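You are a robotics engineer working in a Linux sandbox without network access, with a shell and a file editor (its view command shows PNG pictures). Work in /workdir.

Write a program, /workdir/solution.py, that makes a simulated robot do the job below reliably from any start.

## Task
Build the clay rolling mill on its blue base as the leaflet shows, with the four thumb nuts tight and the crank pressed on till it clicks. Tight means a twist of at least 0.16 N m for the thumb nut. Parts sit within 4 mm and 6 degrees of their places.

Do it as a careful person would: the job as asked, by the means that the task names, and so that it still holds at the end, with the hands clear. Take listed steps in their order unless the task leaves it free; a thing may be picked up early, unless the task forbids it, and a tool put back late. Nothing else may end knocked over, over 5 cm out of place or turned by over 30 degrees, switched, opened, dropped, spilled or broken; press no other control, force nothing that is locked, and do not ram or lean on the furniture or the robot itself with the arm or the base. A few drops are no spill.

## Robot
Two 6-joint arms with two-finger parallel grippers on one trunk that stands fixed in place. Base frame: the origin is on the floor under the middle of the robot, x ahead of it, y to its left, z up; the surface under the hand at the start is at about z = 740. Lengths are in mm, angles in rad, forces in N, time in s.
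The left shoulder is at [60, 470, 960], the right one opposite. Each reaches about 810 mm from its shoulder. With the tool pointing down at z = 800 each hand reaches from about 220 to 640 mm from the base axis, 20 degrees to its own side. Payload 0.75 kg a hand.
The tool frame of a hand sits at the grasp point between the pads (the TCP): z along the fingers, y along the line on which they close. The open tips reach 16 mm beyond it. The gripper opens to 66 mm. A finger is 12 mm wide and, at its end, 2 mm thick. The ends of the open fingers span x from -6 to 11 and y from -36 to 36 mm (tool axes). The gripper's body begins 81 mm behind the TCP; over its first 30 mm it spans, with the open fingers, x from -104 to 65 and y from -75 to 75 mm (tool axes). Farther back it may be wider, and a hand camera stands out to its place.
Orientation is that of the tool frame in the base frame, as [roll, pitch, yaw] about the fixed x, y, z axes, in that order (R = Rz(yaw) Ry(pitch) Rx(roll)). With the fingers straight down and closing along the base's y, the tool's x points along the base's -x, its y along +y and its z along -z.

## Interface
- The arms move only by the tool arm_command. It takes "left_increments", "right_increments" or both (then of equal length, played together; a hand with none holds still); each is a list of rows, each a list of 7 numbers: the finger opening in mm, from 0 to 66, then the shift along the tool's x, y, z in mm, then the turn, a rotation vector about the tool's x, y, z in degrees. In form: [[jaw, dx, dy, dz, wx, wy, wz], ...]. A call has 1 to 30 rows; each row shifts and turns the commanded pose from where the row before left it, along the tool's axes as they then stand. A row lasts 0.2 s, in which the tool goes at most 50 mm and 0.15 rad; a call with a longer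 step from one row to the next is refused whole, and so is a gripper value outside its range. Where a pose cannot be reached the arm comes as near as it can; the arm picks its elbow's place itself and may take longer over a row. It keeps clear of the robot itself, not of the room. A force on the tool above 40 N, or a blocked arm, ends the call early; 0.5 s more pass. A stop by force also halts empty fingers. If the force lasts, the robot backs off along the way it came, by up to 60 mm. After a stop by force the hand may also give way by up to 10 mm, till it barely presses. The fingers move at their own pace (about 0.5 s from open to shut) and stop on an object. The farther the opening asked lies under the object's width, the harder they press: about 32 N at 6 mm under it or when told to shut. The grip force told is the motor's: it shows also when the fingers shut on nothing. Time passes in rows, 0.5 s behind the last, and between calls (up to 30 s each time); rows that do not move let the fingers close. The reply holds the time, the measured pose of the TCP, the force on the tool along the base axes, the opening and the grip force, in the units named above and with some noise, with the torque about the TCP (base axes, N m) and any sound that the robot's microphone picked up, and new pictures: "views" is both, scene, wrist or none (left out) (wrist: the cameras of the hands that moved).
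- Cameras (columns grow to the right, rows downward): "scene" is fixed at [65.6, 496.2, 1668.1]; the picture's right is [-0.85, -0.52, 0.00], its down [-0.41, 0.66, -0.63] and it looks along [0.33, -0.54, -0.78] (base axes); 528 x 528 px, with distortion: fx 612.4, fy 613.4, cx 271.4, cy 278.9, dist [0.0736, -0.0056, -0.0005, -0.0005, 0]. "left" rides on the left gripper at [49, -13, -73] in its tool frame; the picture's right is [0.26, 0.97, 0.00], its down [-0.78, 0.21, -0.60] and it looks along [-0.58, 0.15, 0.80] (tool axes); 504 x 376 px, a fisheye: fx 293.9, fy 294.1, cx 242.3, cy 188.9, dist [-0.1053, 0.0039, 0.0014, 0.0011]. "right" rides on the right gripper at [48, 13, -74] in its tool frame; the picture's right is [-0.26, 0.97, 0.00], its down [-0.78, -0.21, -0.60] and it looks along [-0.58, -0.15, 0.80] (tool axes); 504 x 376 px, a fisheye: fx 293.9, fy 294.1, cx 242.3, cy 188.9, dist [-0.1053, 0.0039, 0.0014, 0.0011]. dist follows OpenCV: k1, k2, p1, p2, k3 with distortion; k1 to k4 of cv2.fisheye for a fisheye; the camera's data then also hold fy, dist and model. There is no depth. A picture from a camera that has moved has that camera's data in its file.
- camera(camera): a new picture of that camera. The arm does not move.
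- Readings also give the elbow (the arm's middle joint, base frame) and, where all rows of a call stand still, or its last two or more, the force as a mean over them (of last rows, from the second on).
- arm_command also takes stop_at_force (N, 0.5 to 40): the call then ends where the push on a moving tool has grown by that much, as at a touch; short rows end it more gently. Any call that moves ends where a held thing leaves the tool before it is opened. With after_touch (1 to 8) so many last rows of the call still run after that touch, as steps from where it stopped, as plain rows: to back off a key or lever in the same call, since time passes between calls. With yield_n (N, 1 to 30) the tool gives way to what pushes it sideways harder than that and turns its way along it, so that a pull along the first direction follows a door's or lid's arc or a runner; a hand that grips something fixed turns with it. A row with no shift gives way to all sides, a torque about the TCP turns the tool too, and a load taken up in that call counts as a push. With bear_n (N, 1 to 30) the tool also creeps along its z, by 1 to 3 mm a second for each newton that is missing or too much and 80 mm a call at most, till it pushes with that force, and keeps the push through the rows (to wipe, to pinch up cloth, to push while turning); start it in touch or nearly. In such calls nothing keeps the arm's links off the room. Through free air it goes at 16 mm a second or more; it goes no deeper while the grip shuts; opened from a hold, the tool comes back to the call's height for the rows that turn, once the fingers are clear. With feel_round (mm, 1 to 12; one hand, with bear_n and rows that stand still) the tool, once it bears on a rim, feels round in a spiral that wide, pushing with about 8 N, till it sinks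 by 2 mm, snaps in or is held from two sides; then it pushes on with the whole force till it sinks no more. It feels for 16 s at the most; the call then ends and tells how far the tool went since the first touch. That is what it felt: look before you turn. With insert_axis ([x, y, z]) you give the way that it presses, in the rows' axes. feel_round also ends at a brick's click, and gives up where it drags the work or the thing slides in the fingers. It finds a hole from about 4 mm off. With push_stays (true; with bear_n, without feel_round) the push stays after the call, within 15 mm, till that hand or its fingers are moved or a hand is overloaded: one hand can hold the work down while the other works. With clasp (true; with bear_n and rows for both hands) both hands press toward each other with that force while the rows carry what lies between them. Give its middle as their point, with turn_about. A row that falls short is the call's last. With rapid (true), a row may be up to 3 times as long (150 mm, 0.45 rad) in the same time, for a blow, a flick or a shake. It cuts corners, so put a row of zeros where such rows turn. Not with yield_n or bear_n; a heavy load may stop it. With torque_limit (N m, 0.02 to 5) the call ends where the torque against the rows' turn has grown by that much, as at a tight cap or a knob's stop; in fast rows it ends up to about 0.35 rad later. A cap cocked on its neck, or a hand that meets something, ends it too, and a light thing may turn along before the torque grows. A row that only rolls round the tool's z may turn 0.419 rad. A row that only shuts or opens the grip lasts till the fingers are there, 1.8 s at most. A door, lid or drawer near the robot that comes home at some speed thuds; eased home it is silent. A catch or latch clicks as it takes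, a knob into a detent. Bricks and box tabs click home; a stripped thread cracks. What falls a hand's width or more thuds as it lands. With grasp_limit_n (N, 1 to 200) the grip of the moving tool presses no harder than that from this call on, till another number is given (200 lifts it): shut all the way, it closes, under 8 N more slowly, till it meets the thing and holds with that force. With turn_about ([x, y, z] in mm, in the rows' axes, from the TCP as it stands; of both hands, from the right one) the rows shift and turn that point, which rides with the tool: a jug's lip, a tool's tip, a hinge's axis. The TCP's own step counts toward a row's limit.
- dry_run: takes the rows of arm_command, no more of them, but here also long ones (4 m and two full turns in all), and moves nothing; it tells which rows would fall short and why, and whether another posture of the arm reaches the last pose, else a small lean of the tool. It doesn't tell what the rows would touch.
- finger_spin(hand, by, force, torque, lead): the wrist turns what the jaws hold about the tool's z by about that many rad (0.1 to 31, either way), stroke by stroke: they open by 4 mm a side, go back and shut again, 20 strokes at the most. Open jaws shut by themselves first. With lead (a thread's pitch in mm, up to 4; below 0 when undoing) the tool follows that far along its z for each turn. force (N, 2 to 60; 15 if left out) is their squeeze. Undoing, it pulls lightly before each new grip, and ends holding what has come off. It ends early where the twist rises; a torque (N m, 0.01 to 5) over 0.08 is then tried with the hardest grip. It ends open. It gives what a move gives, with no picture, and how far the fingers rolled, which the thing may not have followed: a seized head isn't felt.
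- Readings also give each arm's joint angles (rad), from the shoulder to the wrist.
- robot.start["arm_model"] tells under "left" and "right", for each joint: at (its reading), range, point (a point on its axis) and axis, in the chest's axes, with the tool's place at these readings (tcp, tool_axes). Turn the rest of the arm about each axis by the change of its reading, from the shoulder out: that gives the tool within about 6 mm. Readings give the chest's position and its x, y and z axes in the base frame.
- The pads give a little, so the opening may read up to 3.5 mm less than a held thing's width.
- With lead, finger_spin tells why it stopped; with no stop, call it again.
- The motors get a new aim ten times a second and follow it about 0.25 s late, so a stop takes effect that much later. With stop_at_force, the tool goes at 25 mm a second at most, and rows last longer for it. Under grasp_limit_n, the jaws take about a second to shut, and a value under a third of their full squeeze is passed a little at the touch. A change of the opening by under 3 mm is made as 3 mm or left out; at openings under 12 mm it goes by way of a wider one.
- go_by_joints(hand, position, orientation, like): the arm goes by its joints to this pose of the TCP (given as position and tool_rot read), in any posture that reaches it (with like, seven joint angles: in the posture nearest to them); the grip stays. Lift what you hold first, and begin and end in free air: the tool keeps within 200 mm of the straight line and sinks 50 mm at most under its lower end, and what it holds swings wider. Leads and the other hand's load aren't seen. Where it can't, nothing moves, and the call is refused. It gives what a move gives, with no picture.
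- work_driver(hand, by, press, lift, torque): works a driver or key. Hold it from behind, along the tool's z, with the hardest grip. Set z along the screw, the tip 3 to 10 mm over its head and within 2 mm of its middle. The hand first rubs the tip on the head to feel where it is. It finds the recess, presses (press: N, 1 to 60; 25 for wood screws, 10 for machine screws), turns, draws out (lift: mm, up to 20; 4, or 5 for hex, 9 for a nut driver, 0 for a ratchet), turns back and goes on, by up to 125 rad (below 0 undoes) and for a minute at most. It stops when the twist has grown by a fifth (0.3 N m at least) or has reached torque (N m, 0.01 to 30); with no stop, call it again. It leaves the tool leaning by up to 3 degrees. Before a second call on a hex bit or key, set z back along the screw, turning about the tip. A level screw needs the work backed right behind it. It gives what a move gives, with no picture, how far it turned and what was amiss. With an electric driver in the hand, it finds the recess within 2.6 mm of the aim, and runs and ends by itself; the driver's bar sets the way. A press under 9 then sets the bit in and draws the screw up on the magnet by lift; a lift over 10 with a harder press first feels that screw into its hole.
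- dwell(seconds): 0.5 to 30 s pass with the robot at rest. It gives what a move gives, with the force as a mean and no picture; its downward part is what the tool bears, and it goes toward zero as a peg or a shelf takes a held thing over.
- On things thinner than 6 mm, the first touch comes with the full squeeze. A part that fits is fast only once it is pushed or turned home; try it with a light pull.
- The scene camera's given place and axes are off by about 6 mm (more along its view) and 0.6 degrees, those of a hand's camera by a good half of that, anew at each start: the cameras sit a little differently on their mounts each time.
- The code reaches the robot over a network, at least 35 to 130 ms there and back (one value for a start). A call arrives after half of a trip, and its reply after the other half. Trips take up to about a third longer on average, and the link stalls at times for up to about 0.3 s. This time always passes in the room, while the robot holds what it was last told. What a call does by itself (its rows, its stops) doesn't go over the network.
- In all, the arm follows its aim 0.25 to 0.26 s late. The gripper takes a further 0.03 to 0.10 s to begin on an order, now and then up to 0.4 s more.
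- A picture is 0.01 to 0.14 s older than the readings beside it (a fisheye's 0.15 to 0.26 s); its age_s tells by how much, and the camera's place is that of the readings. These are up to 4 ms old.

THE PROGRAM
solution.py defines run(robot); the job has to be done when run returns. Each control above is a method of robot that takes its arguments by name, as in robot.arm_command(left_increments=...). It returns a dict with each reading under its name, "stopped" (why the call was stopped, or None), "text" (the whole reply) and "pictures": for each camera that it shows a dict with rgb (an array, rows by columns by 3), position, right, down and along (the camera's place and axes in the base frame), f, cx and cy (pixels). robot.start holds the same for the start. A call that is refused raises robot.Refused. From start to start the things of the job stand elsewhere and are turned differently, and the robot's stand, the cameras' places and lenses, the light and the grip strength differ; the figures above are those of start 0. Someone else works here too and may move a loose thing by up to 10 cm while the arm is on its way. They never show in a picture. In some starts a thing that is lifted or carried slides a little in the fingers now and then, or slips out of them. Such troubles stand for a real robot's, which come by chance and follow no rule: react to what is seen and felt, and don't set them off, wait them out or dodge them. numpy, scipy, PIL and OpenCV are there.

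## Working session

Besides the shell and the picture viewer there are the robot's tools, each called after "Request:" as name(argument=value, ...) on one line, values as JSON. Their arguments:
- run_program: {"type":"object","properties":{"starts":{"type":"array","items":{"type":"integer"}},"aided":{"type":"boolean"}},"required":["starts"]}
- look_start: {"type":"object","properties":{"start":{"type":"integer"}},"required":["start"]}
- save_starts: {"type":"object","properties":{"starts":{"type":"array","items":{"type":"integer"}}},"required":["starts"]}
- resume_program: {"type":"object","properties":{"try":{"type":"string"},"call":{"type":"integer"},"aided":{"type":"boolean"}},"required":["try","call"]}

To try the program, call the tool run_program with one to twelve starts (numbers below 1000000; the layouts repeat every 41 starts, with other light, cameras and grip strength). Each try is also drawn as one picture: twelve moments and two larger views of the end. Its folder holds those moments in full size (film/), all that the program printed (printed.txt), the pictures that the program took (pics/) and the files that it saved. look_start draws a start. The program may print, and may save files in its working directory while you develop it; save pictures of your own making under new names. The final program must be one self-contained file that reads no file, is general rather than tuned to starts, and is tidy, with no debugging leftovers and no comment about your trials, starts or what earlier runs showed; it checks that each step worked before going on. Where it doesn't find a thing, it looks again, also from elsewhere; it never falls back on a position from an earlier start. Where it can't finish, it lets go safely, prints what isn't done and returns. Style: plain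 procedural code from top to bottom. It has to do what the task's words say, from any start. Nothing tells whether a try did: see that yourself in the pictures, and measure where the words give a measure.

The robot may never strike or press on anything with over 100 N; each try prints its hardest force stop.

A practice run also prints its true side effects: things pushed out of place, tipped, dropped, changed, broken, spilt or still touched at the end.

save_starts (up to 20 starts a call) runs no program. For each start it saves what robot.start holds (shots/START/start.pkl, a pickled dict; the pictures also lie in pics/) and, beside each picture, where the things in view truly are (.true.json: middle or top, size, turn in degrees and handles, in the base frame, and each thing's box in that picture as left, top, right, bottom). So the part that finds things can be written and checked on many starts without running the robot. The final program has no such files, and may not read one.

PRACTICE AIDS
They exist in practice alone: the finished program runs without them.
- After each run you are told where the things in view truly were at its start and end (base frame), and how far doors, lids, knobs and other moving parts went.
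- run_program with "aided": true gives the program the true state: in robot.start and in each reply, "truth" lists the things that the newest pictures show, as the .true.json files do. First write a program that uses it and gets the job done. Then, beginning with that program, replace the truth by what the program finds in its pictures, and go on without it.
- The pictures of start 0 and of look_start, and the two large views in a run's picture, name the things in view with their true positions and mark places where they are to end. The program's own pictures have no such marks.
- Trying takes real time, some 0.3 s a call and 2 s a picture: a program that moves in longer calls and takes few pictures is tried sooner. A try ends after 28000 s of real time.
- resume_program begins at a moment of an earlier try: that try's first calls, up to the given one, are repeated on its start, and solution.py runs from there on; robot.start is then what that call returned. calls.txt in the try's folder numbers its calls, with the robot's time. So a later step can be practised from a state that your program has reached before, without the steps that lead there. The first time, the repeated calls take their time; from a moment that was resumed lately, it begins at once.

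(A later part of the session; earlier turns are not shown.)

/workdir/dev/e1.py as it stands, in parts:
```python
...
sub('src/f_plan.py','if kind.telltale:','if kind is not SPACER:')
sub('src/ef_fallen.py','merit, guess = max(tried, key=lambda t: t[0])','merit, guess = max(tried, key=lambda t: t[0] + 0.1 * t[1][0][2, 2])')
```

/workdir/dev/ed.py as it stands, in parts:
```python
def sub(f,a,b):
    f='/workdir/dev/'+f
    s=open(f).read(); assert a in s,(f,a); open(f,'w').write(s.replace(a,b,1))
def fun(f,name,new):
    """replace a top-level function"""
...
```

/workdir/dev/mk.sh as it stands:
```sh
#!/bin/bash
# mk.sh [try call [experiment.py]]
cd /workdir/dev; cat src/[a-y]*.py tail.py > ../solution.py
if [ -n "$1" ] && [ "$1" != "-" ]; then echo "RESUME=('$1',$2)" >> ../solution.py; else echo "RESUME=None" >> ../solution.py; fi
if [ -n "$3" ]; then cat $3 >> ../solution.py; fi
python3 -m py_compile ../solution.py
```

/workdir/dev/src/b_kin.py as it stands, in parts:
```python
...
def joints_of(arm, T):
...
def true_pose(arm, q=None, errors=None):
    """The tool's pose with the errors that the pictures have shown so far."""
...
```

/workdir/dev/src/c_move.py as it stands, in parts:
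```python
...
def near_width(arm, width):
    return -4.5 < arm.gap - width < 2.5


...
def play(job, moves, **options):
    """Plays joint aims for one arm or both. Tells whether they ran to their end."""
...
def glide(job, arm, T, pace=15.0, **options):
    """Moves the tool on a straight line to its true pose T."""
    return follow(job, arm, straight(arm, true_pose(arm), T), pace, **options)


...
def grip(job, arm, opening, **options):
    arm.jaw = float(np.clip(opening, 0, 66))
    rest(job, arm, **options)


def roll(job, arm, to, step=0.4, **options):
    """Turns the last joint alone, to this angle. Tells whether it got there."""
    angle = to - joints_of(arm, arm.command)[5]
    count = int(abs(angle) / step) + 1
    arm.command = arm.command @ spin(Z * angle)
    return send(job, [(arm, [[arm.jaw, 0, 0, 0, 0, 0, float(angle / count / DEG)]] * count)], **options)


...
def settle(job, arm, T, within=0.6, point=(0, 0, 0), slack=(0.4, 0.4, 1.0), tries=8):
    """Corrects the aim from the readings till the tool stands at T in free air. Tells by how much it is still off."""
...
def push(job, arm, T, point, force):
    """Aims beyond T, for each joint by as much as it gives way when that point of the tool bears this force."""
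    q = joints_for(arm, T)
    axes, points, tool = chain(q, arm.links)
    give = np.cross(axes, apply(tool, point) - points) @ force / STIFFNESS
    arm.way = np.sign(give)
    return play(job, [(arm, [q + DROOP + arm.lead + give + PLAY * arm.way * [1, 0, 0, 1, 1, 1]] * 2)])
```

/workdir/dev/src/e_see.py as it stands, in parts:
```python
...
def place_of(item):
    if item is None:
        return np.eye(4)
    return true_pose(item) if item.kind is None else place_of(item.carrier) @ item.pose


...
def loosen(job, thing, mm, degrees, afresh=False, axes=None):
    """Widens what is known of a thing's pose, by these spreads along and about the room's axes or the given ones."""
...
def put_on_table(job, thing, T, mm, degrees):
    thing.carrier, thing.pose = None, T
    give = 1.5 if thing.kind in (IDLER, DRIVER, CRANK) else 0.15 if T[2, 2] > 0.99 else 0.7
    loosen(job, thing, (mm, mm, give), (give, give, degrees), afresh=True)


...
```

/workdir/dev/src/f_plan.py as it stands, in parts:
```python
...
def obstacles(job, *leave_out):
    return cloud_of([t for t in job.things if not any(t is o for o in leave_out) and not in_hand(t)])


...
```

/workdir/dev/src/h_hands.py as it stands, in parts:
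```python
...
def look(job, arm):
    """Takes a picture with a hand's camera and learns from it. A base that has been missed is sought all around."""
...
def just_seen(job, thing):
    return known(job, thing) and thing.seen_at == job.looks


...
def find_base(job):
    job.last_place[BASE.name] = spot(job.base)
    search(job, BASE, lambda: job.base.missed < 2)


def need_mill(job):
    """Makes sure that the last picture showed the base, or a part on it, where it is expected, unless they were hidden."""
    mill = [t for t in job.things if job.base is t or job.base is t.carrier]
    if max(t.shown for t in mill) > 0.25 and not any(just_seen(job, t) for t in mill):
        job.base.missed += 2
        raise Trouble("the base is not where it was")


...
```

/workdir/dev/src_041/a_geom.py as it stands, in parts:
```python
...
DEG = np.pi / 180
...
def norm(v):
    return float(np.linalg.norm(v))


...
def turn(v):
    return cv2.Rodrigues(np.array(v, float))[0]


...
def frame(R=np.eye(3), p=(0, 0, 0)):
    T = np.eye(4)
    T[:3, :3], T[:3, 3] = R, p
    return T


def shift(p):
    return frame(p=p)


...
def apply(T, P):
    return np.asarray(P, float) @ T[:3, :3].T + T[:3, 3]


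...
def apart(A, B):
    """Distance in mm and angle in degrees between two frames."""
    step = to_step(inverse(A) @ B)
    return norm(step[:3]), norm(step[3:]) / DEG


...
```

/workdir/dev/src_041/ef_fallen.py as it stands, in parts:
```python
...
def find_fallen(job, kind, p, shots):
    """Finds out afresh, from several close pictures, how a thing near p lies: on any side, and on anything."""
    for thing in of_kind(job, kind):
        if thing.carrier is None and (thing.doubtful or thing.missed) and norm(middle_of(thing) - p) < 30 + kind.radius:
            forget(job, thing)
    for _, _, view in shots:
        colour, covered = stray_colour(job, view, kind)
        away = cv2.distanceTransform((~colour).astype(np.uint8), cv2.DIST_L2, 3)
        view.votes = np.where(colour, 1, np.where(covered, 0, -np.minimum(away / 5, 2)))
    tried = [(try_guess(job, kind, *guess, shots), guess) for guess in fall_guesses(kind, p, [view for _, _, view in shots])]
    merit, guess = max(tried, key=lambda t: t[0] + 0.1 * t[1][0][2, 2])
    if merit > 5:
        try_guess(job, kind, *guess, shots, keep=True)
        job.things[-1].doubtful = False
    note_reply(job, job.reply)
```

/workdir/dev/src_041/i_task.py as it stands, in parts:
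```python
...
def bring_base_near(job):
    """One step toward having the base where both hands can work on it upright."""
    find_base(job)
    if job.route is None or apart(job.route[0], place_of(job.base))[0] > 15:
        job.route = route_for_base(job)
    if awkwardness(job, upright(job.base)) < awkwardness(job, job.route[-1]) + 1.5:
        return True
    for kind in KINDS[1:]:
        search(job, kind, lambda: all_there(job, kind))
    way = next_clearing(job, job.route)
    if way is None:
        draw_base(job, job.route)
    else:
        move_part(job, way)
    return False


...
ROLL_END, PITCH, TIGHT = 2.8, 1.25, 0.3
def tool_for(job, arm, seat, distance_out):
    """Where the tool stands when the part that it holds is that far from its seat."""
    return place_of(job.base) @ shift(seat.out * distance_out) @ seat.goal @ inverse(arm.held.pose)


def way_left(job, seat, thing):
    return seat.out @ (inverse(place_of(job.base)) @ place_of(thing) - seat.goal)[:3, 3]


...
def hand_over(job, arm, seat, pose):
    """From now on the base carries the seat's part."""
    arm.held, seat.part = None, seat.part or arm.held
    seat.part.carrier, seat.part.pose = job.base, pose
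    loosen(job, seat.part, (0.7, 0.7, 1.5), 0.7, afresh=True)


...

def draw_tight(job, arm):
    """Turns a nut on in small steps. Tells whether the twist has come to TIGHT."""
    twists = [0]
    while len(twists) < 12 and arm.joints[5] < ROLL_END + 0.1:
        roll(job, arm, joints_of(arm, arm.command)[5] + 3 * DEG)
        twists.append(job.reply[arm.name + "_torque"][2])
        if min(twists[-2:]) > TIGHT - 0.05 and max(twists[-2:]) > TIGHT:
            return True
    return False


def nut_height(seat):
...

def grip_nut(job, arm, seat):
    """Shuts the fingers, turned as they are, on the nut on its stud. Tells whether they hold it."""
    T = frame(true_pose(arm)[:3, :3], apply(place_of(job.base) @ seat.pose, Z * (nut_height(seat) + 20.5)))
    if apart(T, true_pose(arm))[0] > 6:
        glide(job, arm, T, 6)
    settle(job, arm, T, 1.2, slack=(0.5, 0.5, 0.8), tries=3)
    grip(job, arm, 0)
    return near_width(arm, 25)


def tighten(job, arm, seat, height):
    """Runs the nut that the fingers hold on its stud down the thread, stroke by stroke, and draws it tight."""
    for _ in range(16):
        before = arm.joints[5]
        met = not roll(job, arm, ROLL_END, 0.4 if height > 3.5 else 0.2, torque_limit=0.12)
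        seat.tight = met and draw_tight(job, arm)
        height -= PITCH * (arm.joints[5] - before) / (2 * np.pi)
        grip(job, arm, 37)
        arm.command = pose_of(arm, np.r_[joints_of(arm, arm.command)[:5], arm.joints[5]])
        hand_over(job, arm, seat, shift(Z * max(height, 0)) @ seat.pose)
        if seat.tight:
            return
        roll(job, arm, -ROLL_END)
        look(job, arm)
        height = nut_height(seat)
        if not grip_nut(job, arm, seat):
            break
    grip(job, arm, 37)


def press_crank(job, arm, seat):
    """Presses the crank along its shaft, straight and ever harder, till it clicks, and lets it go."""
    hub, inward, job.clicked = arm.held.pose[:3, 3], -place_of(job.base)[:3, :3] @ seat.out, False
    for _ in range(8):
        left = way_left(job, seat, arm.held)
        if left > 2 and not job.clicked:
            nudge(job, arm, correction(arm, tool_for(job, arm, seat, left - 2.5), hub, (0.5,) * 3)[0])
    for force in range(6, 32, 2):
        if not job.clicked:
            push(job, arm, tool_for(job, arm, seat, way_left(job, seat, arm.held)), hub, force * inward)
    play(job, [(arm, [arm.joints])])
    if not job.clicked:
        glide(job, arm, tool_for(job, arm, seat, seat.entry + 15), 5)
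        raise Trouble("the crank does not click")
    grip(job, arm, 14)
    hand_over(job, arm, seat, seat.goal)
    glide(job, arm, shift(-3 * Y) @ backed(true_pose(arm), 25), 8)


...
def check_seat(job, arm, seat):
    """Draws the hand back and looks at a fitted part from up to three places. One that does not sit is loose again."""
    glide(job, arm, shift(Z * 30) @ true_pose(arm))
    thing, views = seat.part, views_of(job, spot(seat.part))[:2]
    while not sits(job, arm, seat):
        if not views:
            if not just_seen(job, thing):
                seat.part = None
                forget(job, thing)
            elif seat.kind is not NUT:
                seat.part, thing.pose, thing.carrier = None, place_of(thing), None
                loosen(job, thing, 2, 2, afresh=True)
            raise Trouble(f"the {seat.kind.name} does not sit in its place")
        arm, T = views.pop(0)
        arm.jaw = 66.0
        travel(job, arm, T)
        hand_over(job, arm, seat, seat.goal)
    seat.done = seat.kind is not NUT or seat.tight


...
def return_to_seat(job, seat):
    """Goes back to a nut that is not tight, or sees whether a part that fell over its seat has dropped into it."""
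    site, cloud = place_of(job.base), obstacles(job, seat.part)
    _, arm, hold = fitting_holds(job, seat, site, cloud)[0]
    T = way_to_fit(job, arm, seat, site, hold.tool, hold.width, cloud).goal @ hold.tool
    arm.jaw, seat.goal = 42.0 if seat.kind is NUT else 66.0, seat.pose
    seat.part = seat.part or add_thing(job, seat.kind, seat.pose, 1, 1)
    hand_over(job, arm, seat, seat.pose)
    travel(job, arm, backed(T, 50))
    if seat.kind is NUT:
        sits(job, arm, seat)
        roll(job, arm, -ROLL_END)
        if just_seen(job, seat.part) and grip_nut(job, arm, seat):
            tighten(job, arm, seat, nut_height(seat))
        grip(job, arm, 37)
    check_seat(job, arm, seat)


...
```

```bash
cd /workdir/dev && cat ed.py && cat tail.py | head -150
```

```text
def sub(f,a,b):
    f='/workdir/dev/'+f
    s=open(f).read(); assert a in s,(f,a); open(f,'w').write(s.replace(a,b,1))
def fun(f,name,new):
    """replace a top-level function"""
    import re
    f='/workdir/dev/'+f;s=open(f).read()
    m=re.search(r'^def '+name+r'\(.*?(?=^\S|\Z)',s,re.S|re.M) 
    a=s.index('def '+name+'(');m=re.search(r'\n\n\n(?=\S)|\n*\Z',s[a:]);b=a+m.start()
    new=new.strip('\n')
    s=s[:a]+new+s[b:] if new else s[:a]+s[a+m.end():]
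    open(f,'w').write(s)


# ================================================================ DEV ONLY
import pickle, sys, time, os, traceback, functools
np.set_printoptions(suppress=True, linewidth=200, precision=1)
DEV = Record(calls=0, job=None, depth=0, t0=time.time(), clock=0, truth=[])
ALLKINDS = {k.name: k for k in KINDS + [REST]}
NAMES = {'rolling mill base': BASE, 'bearing block': BEARING, 'spacer block': SPACER, 'cap block': CAP, 'idle roller': IDLER, 'drive roller': DRIVER, 'feed board': BOARD, 'thumb nut': NUT, 'hand crank': CRANK, 'roller rest': REST}
def say(*a):
    print(f'[{DEV.calls:4d}]' + '  ' * DEV.depth, *a, file=DEV.out, flush=True)
class Spy:
    def __init__(s, robot): s.r = robot; s.start = robot.start; s.Refused = robot.Refused
    def __getattr__(s, n):
        f = getattr(s.r, n)
        def g(**kw):
            DEV.calls += 1
            r = f(**kw); DEV.clock = r.get('clock', DEV.clock)
            if r.get('truth'): DEV.truth = r['truth']['things'] if isinstance(r['truth'], dict) else r['truth']
            extra = [l for l in r['text'].split('\n') if l.strip() and not l.startswith(('clock', 'left_', 'right_', 'chest', 'It is shown', 'picture', 'Picture'))]
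            if (r.get('stopped') and 'torque grew' not in r['stopped']) or n != 'arm_command' or 'heard' in r['text']: say('!!', n, 'stopped:', str(r.get('stopped'))[:90], '|', ' / '.join(l for l in extra if not l.startswith(('stopped', 'left joints', 'right joints')))[:300])
            DEV.trace.append((DEV.calls, n, {k: v for k, v in kw.items() if 'incr' not in k}, dict({k: v for k, v in r.items() if k not in ('pictures', 'truth')}, cmd=[(a.command, a.way.copy()) for a in DEV.job.arms] if DEV.job else None, rows={k: len(v) for k, v in kw.items() if 'incr' in k})))
            return r
        return g
class Pk(pickle.Pickler):
    def persistent_id(s, o):
        if isinstance(o, Spy): return 'robot'
        if isinstance(o, Record) and ALLKINDS.get(getattr(o, 'name', None)) is o: return o.name
class Up(pickle.Unpickler):
    def persistent_load(s, i): return DEV.robot if i == 'robot' else ALLKINDS[i]
def slim(job):
    j = Record(**vars(job)); j.reply = {k: v for k, v in job.reply.items() if k != 'pictures'}; return j
def checkpoint(job, label):
    with open(f'ck_{DEV.calls}.pkl', 'wb') as f: Pk(f).dump(slim(job))
    say('CHECKPOINT', label, f'clock {DEV.clock:.0f} real {time.time()-DEV.t0:.0f}')
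def brief(v):
    if isinstance(v, Record):
        if hasattr(v, 'joints'): return v.name
        if hasattr(v, 'carrier'): return f'{v.kind.name}#{v.number}@{spot(v).round()}' + (f'up{place_of(v)[2,:3].round(1)}v{v.votes:.1f}' if v.strayed or place_of(v)[2,2] < .9 else '')
        if hasattr(v, 'entry'): return f'seat:{v.kind.name}{v.pose[:3,3]}'
        if hasattr(v, 'hold'): return f'way({v.arm.name} c{v.cost:.1f} lean{v.hold.lean} at{v.hold.tool[:3,3]} jaw{v.jaw})'
        if hasattr(v, 'take'): return f'move({brief(v.thing)} c{v.cost:.1f} to {v.goal[:3,3].round()})'
        return ''
    if isinstance(v, np.ndarray): return str(v[:3, 3] if v.shape == (4, 4) else v if v.size < 8 else '')
    if isinstance(v, list): return '[' + ' '.join(map(brief, v[:3])) + ']'
    return f'{v:.1f}' if isinstance(v, float) else str(v)
def traced(name, ck=False, after=None, quiet=False):
    f = globals().get(name)
    if f is None: return
    def g(job, *a, **kw):
        DEV.job = job
        if ck and hasattr(job, 'reply') and not (name == 'fill_seat' and a[0].part is not None): checkpoint(job, name)
        if not quiet: say(name, *map(brief, a))
        DEV.depth += 1
        try: r = f(job, *a, **kw)
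        except Trouble as t:
            if not hasattr(t, 'said'): say('TROUBLE', t); t.said = 1
            raise
        finally: DEV.depth -= 1
        if after: after(r, job, *a, **kw)
        elif r is not None and r is not True and r is not False: say(name, '->', brief(r))
        return r
    globals()[name] = g
def overlay(job, view, arm, sc=1.5):
    im = cv2.resize((255 * (view.lens['rgb'][:, :, ::-1] / 255.) ** .75).astype(np.uint8), None, fx=sc, fy=sc, interpolation=cv2.INTER_CUBIC)
    cam = inverse(true_pose(arm) @ arm.mount); sc_ = [(t, cam @ place_of(t)) for t in job.things]
    for t, C in sc_:
        if C[2, 3] < -50 or norm(C[:3, 3]) > 420: continue
        e = outline(t.kind, inverse(C)[:3, 3]); e = e[in_sight(view, t.kind, C, e[:, :3], [(o.kind, inverse(D)) for o, D in sc_ if o is not t and norm(D[:3, 3] - C[:3, 3]) < 200])]
        if len(e):
            for q in project(view.lens, apply(C, e[:, :3])): cv2.circle(im, tuple(np.round(((q + .5) * sc - .5) * 4).astype(int)), 3, (255, 0, 255) if t.seen_at == job.looks else (0, 255, 255), -1, cv2.LINE_AA, 2)
    return im[::-1, ::-1]
def after_look(view, job, arm):
    cv2.imwrite(f'v{DEV.calls:04d}.jpg', overlay(job, view, arm), [1, 85])
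    near = [(t, r) for t, r in view.fits if r.range < 230 or t is job.base]
    say('look', arm.name[0], f'gap{arm.gap:.1f}', ' '.join(f'{t.kind.name[:3]}{t.number}:{r.share:.1f}/{r.support:.1f}/s{r.surprise:.1f}' for t, r in near), *([f'HELD {"" if just_seen(job, arm.held) else "UNSEEN"}', to_step(arm.held.pose)[:3]] if arm.held else []))
def after_settle(r, job, arm, T, within=0.6, point=(0, 0, 0), *a, **kw):
    m = correction(arm, T, point, (1, 1, 1))[1]; say('settle', m[:3], m[3:] / DEG, 'F', np.array(job.reply[arm.name + '_contact_force']))
def after_lower(r, job, arm, T, *a, **kw):
    m = correction(arm, T, (0, 0, 0), (1, 1, 1))[1]; say('feed', T[:3, 3], 'miss', m[:3], m[3:] / DEG, 'F', np.array(job.reply[arm.name + '_contact_force']))
def after_grip(r, job, arm, *a, **kw): say('grip', arm.name[0], a[0], 'gap', arm.gap, 'force', job.reply[arm.name + '_finger_force'])
_study = study
def study(job, arm, picture):
    if job.base is not None:
        with open(f's{DEV.calls:04d}.pkl', 'wb') as f: Pk(f).dump((slim(job), arm.name, picture, DEV.truth))
    return _study(job, arm, picture)
_refit = refit
def refit(job, view, arm, thing, *a, **kw):
    p, n = thing.pose, len(view.fits); r = _refit(job, view, arm, thing, *a, **kw)
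    if len(view.fits) > n: say('refit', thing.kind.name, to_step(inverse(p) @ thing.pose) / [1, 1, 1, DEG, DEG, DEG], f'{view.fits[-1][1].support:.2f}')
    return r
_find_fallen, _try_guess = find_fallen, try_guess
def find_fallen(job, kind, p, shots):
    with open(f'f{DEV.calls:04d}.pkl', 'wb') as f: Pk(f).dump((slim(job), kind, p, [(a.name, {k: v for k, v in r.items() if k != 'pictures'}, v.lens, v.camera, v.colours[kind.colour], np.packbits(v.free)) for a, r, v in shots]))
    DEV.merits = []; n = job.count; _find_fallen(job, kind, p, shots); t = job.things[-1]
    say('FALLEN', kind.name, p.round(), brief(t) if t.number >= n else None, sorted(DEV.merits)[::-1][:4])
def try_guess(job, kind, T, propped, shots, keep=False):
    m = _try_guess(job, kind, T, propped, shots, keep)
    if not keep: DEV.merits.append((round(float(m), 1), int(T[2, 2] * 10), int(propped)))
    return m
_forget = forget
def forget(job, thing):
    if job.base is not None and thing.seen and not thing.doubtful: say('FORGET', brief(thing))
    _forget(job, thing)
def dev_wrap():
    for n in ('bring_base_near', 'move_part', 'draw_base', 'fill_seat', 'fit_part', 'tighten', 'press_crank'): traced(n, True)
    traced('roll', after=lambda r, job, arm, *a, **kw: say('roll', r, round(arm.joints[5] / DEG, 1), 'tz', job.reply[arm.name + '_torque'][2]), quiet=True)
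    for n in ('take', 'set_down', 'clear_hands', 'examine', 'lower_part', 'return_to_seat'): traced(n)
    def after_fit(r, job, arm, seat):
        t = seat.part; say('SEATED', seat.kind.name, 'seen', just_seen(job, t), to_step(inverse(seat.goal) @ t.pose) / [1, 1, 1, DEG, DEG, DEG])
    traced('fit_part', after=after_fit, quiet=True)
    traced('look', after=after_look, quiet=True); traced('settle', after=after_settle, quiet=True); traced('feed', after=after_lower, quiet=True); traced('grip', after=after_grip, quiet=True)
_run, _begin, _survey = run, begin, survey
def run(robot):
    global begin, survey
    DEV.out = open('out.txt', 'w'); DEV.robot = Spy(robot); DEV.trace = []; dev_wrap()
    try:
        if RESUME:
            job = Up(open(f'/workdir/runs/{RESUME[0]}/ck_{RESUME[1]}.pkl', 'rb')).load(); DEV.calls = RESUME[1]
            for k, v in dict(route=None, last_place={}, clicked=False, fallen=None).items(): vars(job).setdefault(k, v)
            if 'left_position' in robot.start: note_reply(job, robot.start)
            for s_, n_ in zip(job.seats, make_seats()):
                for k in ('pose', 'entry', 'out'): setattr(s_, k, getattr(n_, k))
            for a_ in job.arms: vars(a_).setdefault('lead', np.zeros(6)); vars(a_).setdefault('sent', a_.command)
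            for t_ in job.things:
                for k, v in dict(strayed=False, doubtful=False, shown=0.0, votes=vars(t_).get('long_end', 0.0)).items(): vars(t_).setdefault(k, v)
            for s_ in job.seats: vars(s_).setdefault('done', s_.part is not None)
            DEV.job = job
            begin, survey = (lambda r: job), (lambda j: True)
            if 'experiment' in globals(): return experiment(job)
        elif 'experiment' in globals():
            job = begin(DEV.robot); DEV.job = job; survey(job); return experiment(job)
        _run(DEV.robot)
    except Exception:
        say(traceback.format_exc()); print('CRASH', traceback.format_exc()[-600:])
    finally:
        say('END', f'clock {DEV.clock:.0f} real {time.time()-DEV.t0:.0f}'); pickle.dump(DEV.trace, open('trace.pkl', 'wb'))
```

```bash
cd /workdir/dev && python3 - <<'E'
from ed import *
f='src/i_task.py'
fun(f,'draw_tight','''
def draw_tight(job, arm):
    """Turns a nut on in small steps, as long as the fingers stay on it. Tells whether the twist has come to TIGHT."""
    twists, start = [0], true_pose(arm)
    while len(twists) < 12 and arm.joints[5] < ROLL_END + 0.1 and apart(start, true_pose(arm))[0] < 4:
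        roll(job, arm, joints_of(arm, arm.command)[5] + 3 * DEG)
        twists.append(job.reply[arm.name + "_torque"][2])
        if min(twists[-2:]) > TIGHT - 0.05 and max(twists[-2:]) > TIGHT:
            return True
    return False
''')
fun(f,'grip_nut','''
def over_nut(job, arm, seat):
    """The tool upright, and turned as it is, where it can grip a nut at any height on this stud."""
    R = true_pose(arm)[:3, :3]
    return frame(turn(np.cross(Z, R[:, 2])) @ R, apply(place_of(job.base) @ seat.pose, Z * 21))


def grip_nut(job, arm, seat):
    """Shuts the fingers on the nut on its stud. Tells whether they hold it."""
    T = over_nut(job, arm, seat)
    if apart(T, true_pose(arm))[0] > 5:
        glide(job, arm, T, 6)
    settle(job, arm, T, 1.2, slack=(0.5, 0.5, 1.2), tries=3)
    grip(job, arm, 0)
    return near_width(arm, 25)
''')
sub(f,'''            return
        roll(job, arm, -ROLL_END)
        look(job, arm)
''','''            return
        if norm((over_nut(job, arm, seat) - true_pose(arm))[:2, 3]) > 3.5:
            look(job, arm)
            settle(job, arm, over_nut(job, arm, seat), 1.5, slack=(0.5, 0.5, 4), tries=3)
        roll(job, arm, -ROLL_END)
        look(job, arm)
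''')
sub(f,'''    """From now on the base carries the seat's part."""
''','''    """From now on the base carries the seat's part. The work on it may have moved the base a little."""
''')
sub(f,'''    loosen(job, seat.part, (0.7, 0.7, 1.5), 0.7, afresh=True)
''','''    loosen(job, job.base, (0.5, 0.5, 0), (0, 0, 0.3))
    loosen(job, seat.part, (0.7, 0.7, 1.5), 0.7, afresh=True)
''')
sub(f,'''        if not job.clicked:
            push(job, arm, tool_for(job, arm, seat, way_left(job, seat, arm.held)), hub, force * inward)
    play(job, [(arm, [arm.joints])])
''','''        left = way_left(job, seat, arm.held)
        if left > -30 and not job.clicked:
            push(job, arm, tool_for(job, arm, seat, left), hub, force * inward)
    play(job, [(arm, [arm.joints])])
    slid = -way_left(job, seat, arm.held)
    if slid > 2:
        put_on_table(job, job.base, shift(slid * inward) @ job.base.pose, 1.5 + slid / 5, 1 + slid / 8)
''')
sub(f,'''        if not views:
            if not just_seen(job, thing):
''','''        if not views:
            need_mill(job)
            if not just_seen(job, thing):
''')
sub(f,'''    site, cloud = place_of(job.base), obstacles(job, seat.part)
    _, arm, hold''','''    find_base(job)
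    site, cloud = place_of(job.base), obstacles(job, seat.part)
    _, arm, hold''')
sub('src/ef_fallen.py','''    merit, guess = max(tried, key=lambda t: t[0] + 0.1 * t[1][0][2, 2])
    if merit > 5:''','''    score, guess = max(tried, key=lambda t: t[0] + 0.1 * t[1][0][2, 2])
    if score > 5:''')
E
python3 - <<'E'
import numpy as np
Z=np.array([0,0,1.]); import cv2
R=cv2.Rodrigues(np.array([0.05,0.03,0]))[0]@np.diag([-1.,1,-1])
print(R[:,2], (cv2.Rodrigues(np.cross(Z,R[:,2]))[0]@R)[:,2])
E
./mk.sh
```

```text
[-0.029983    0.04997167 -0.99830048] [-1.69971102e-05  2.83285171e-05 -9.99999999e-01]
```

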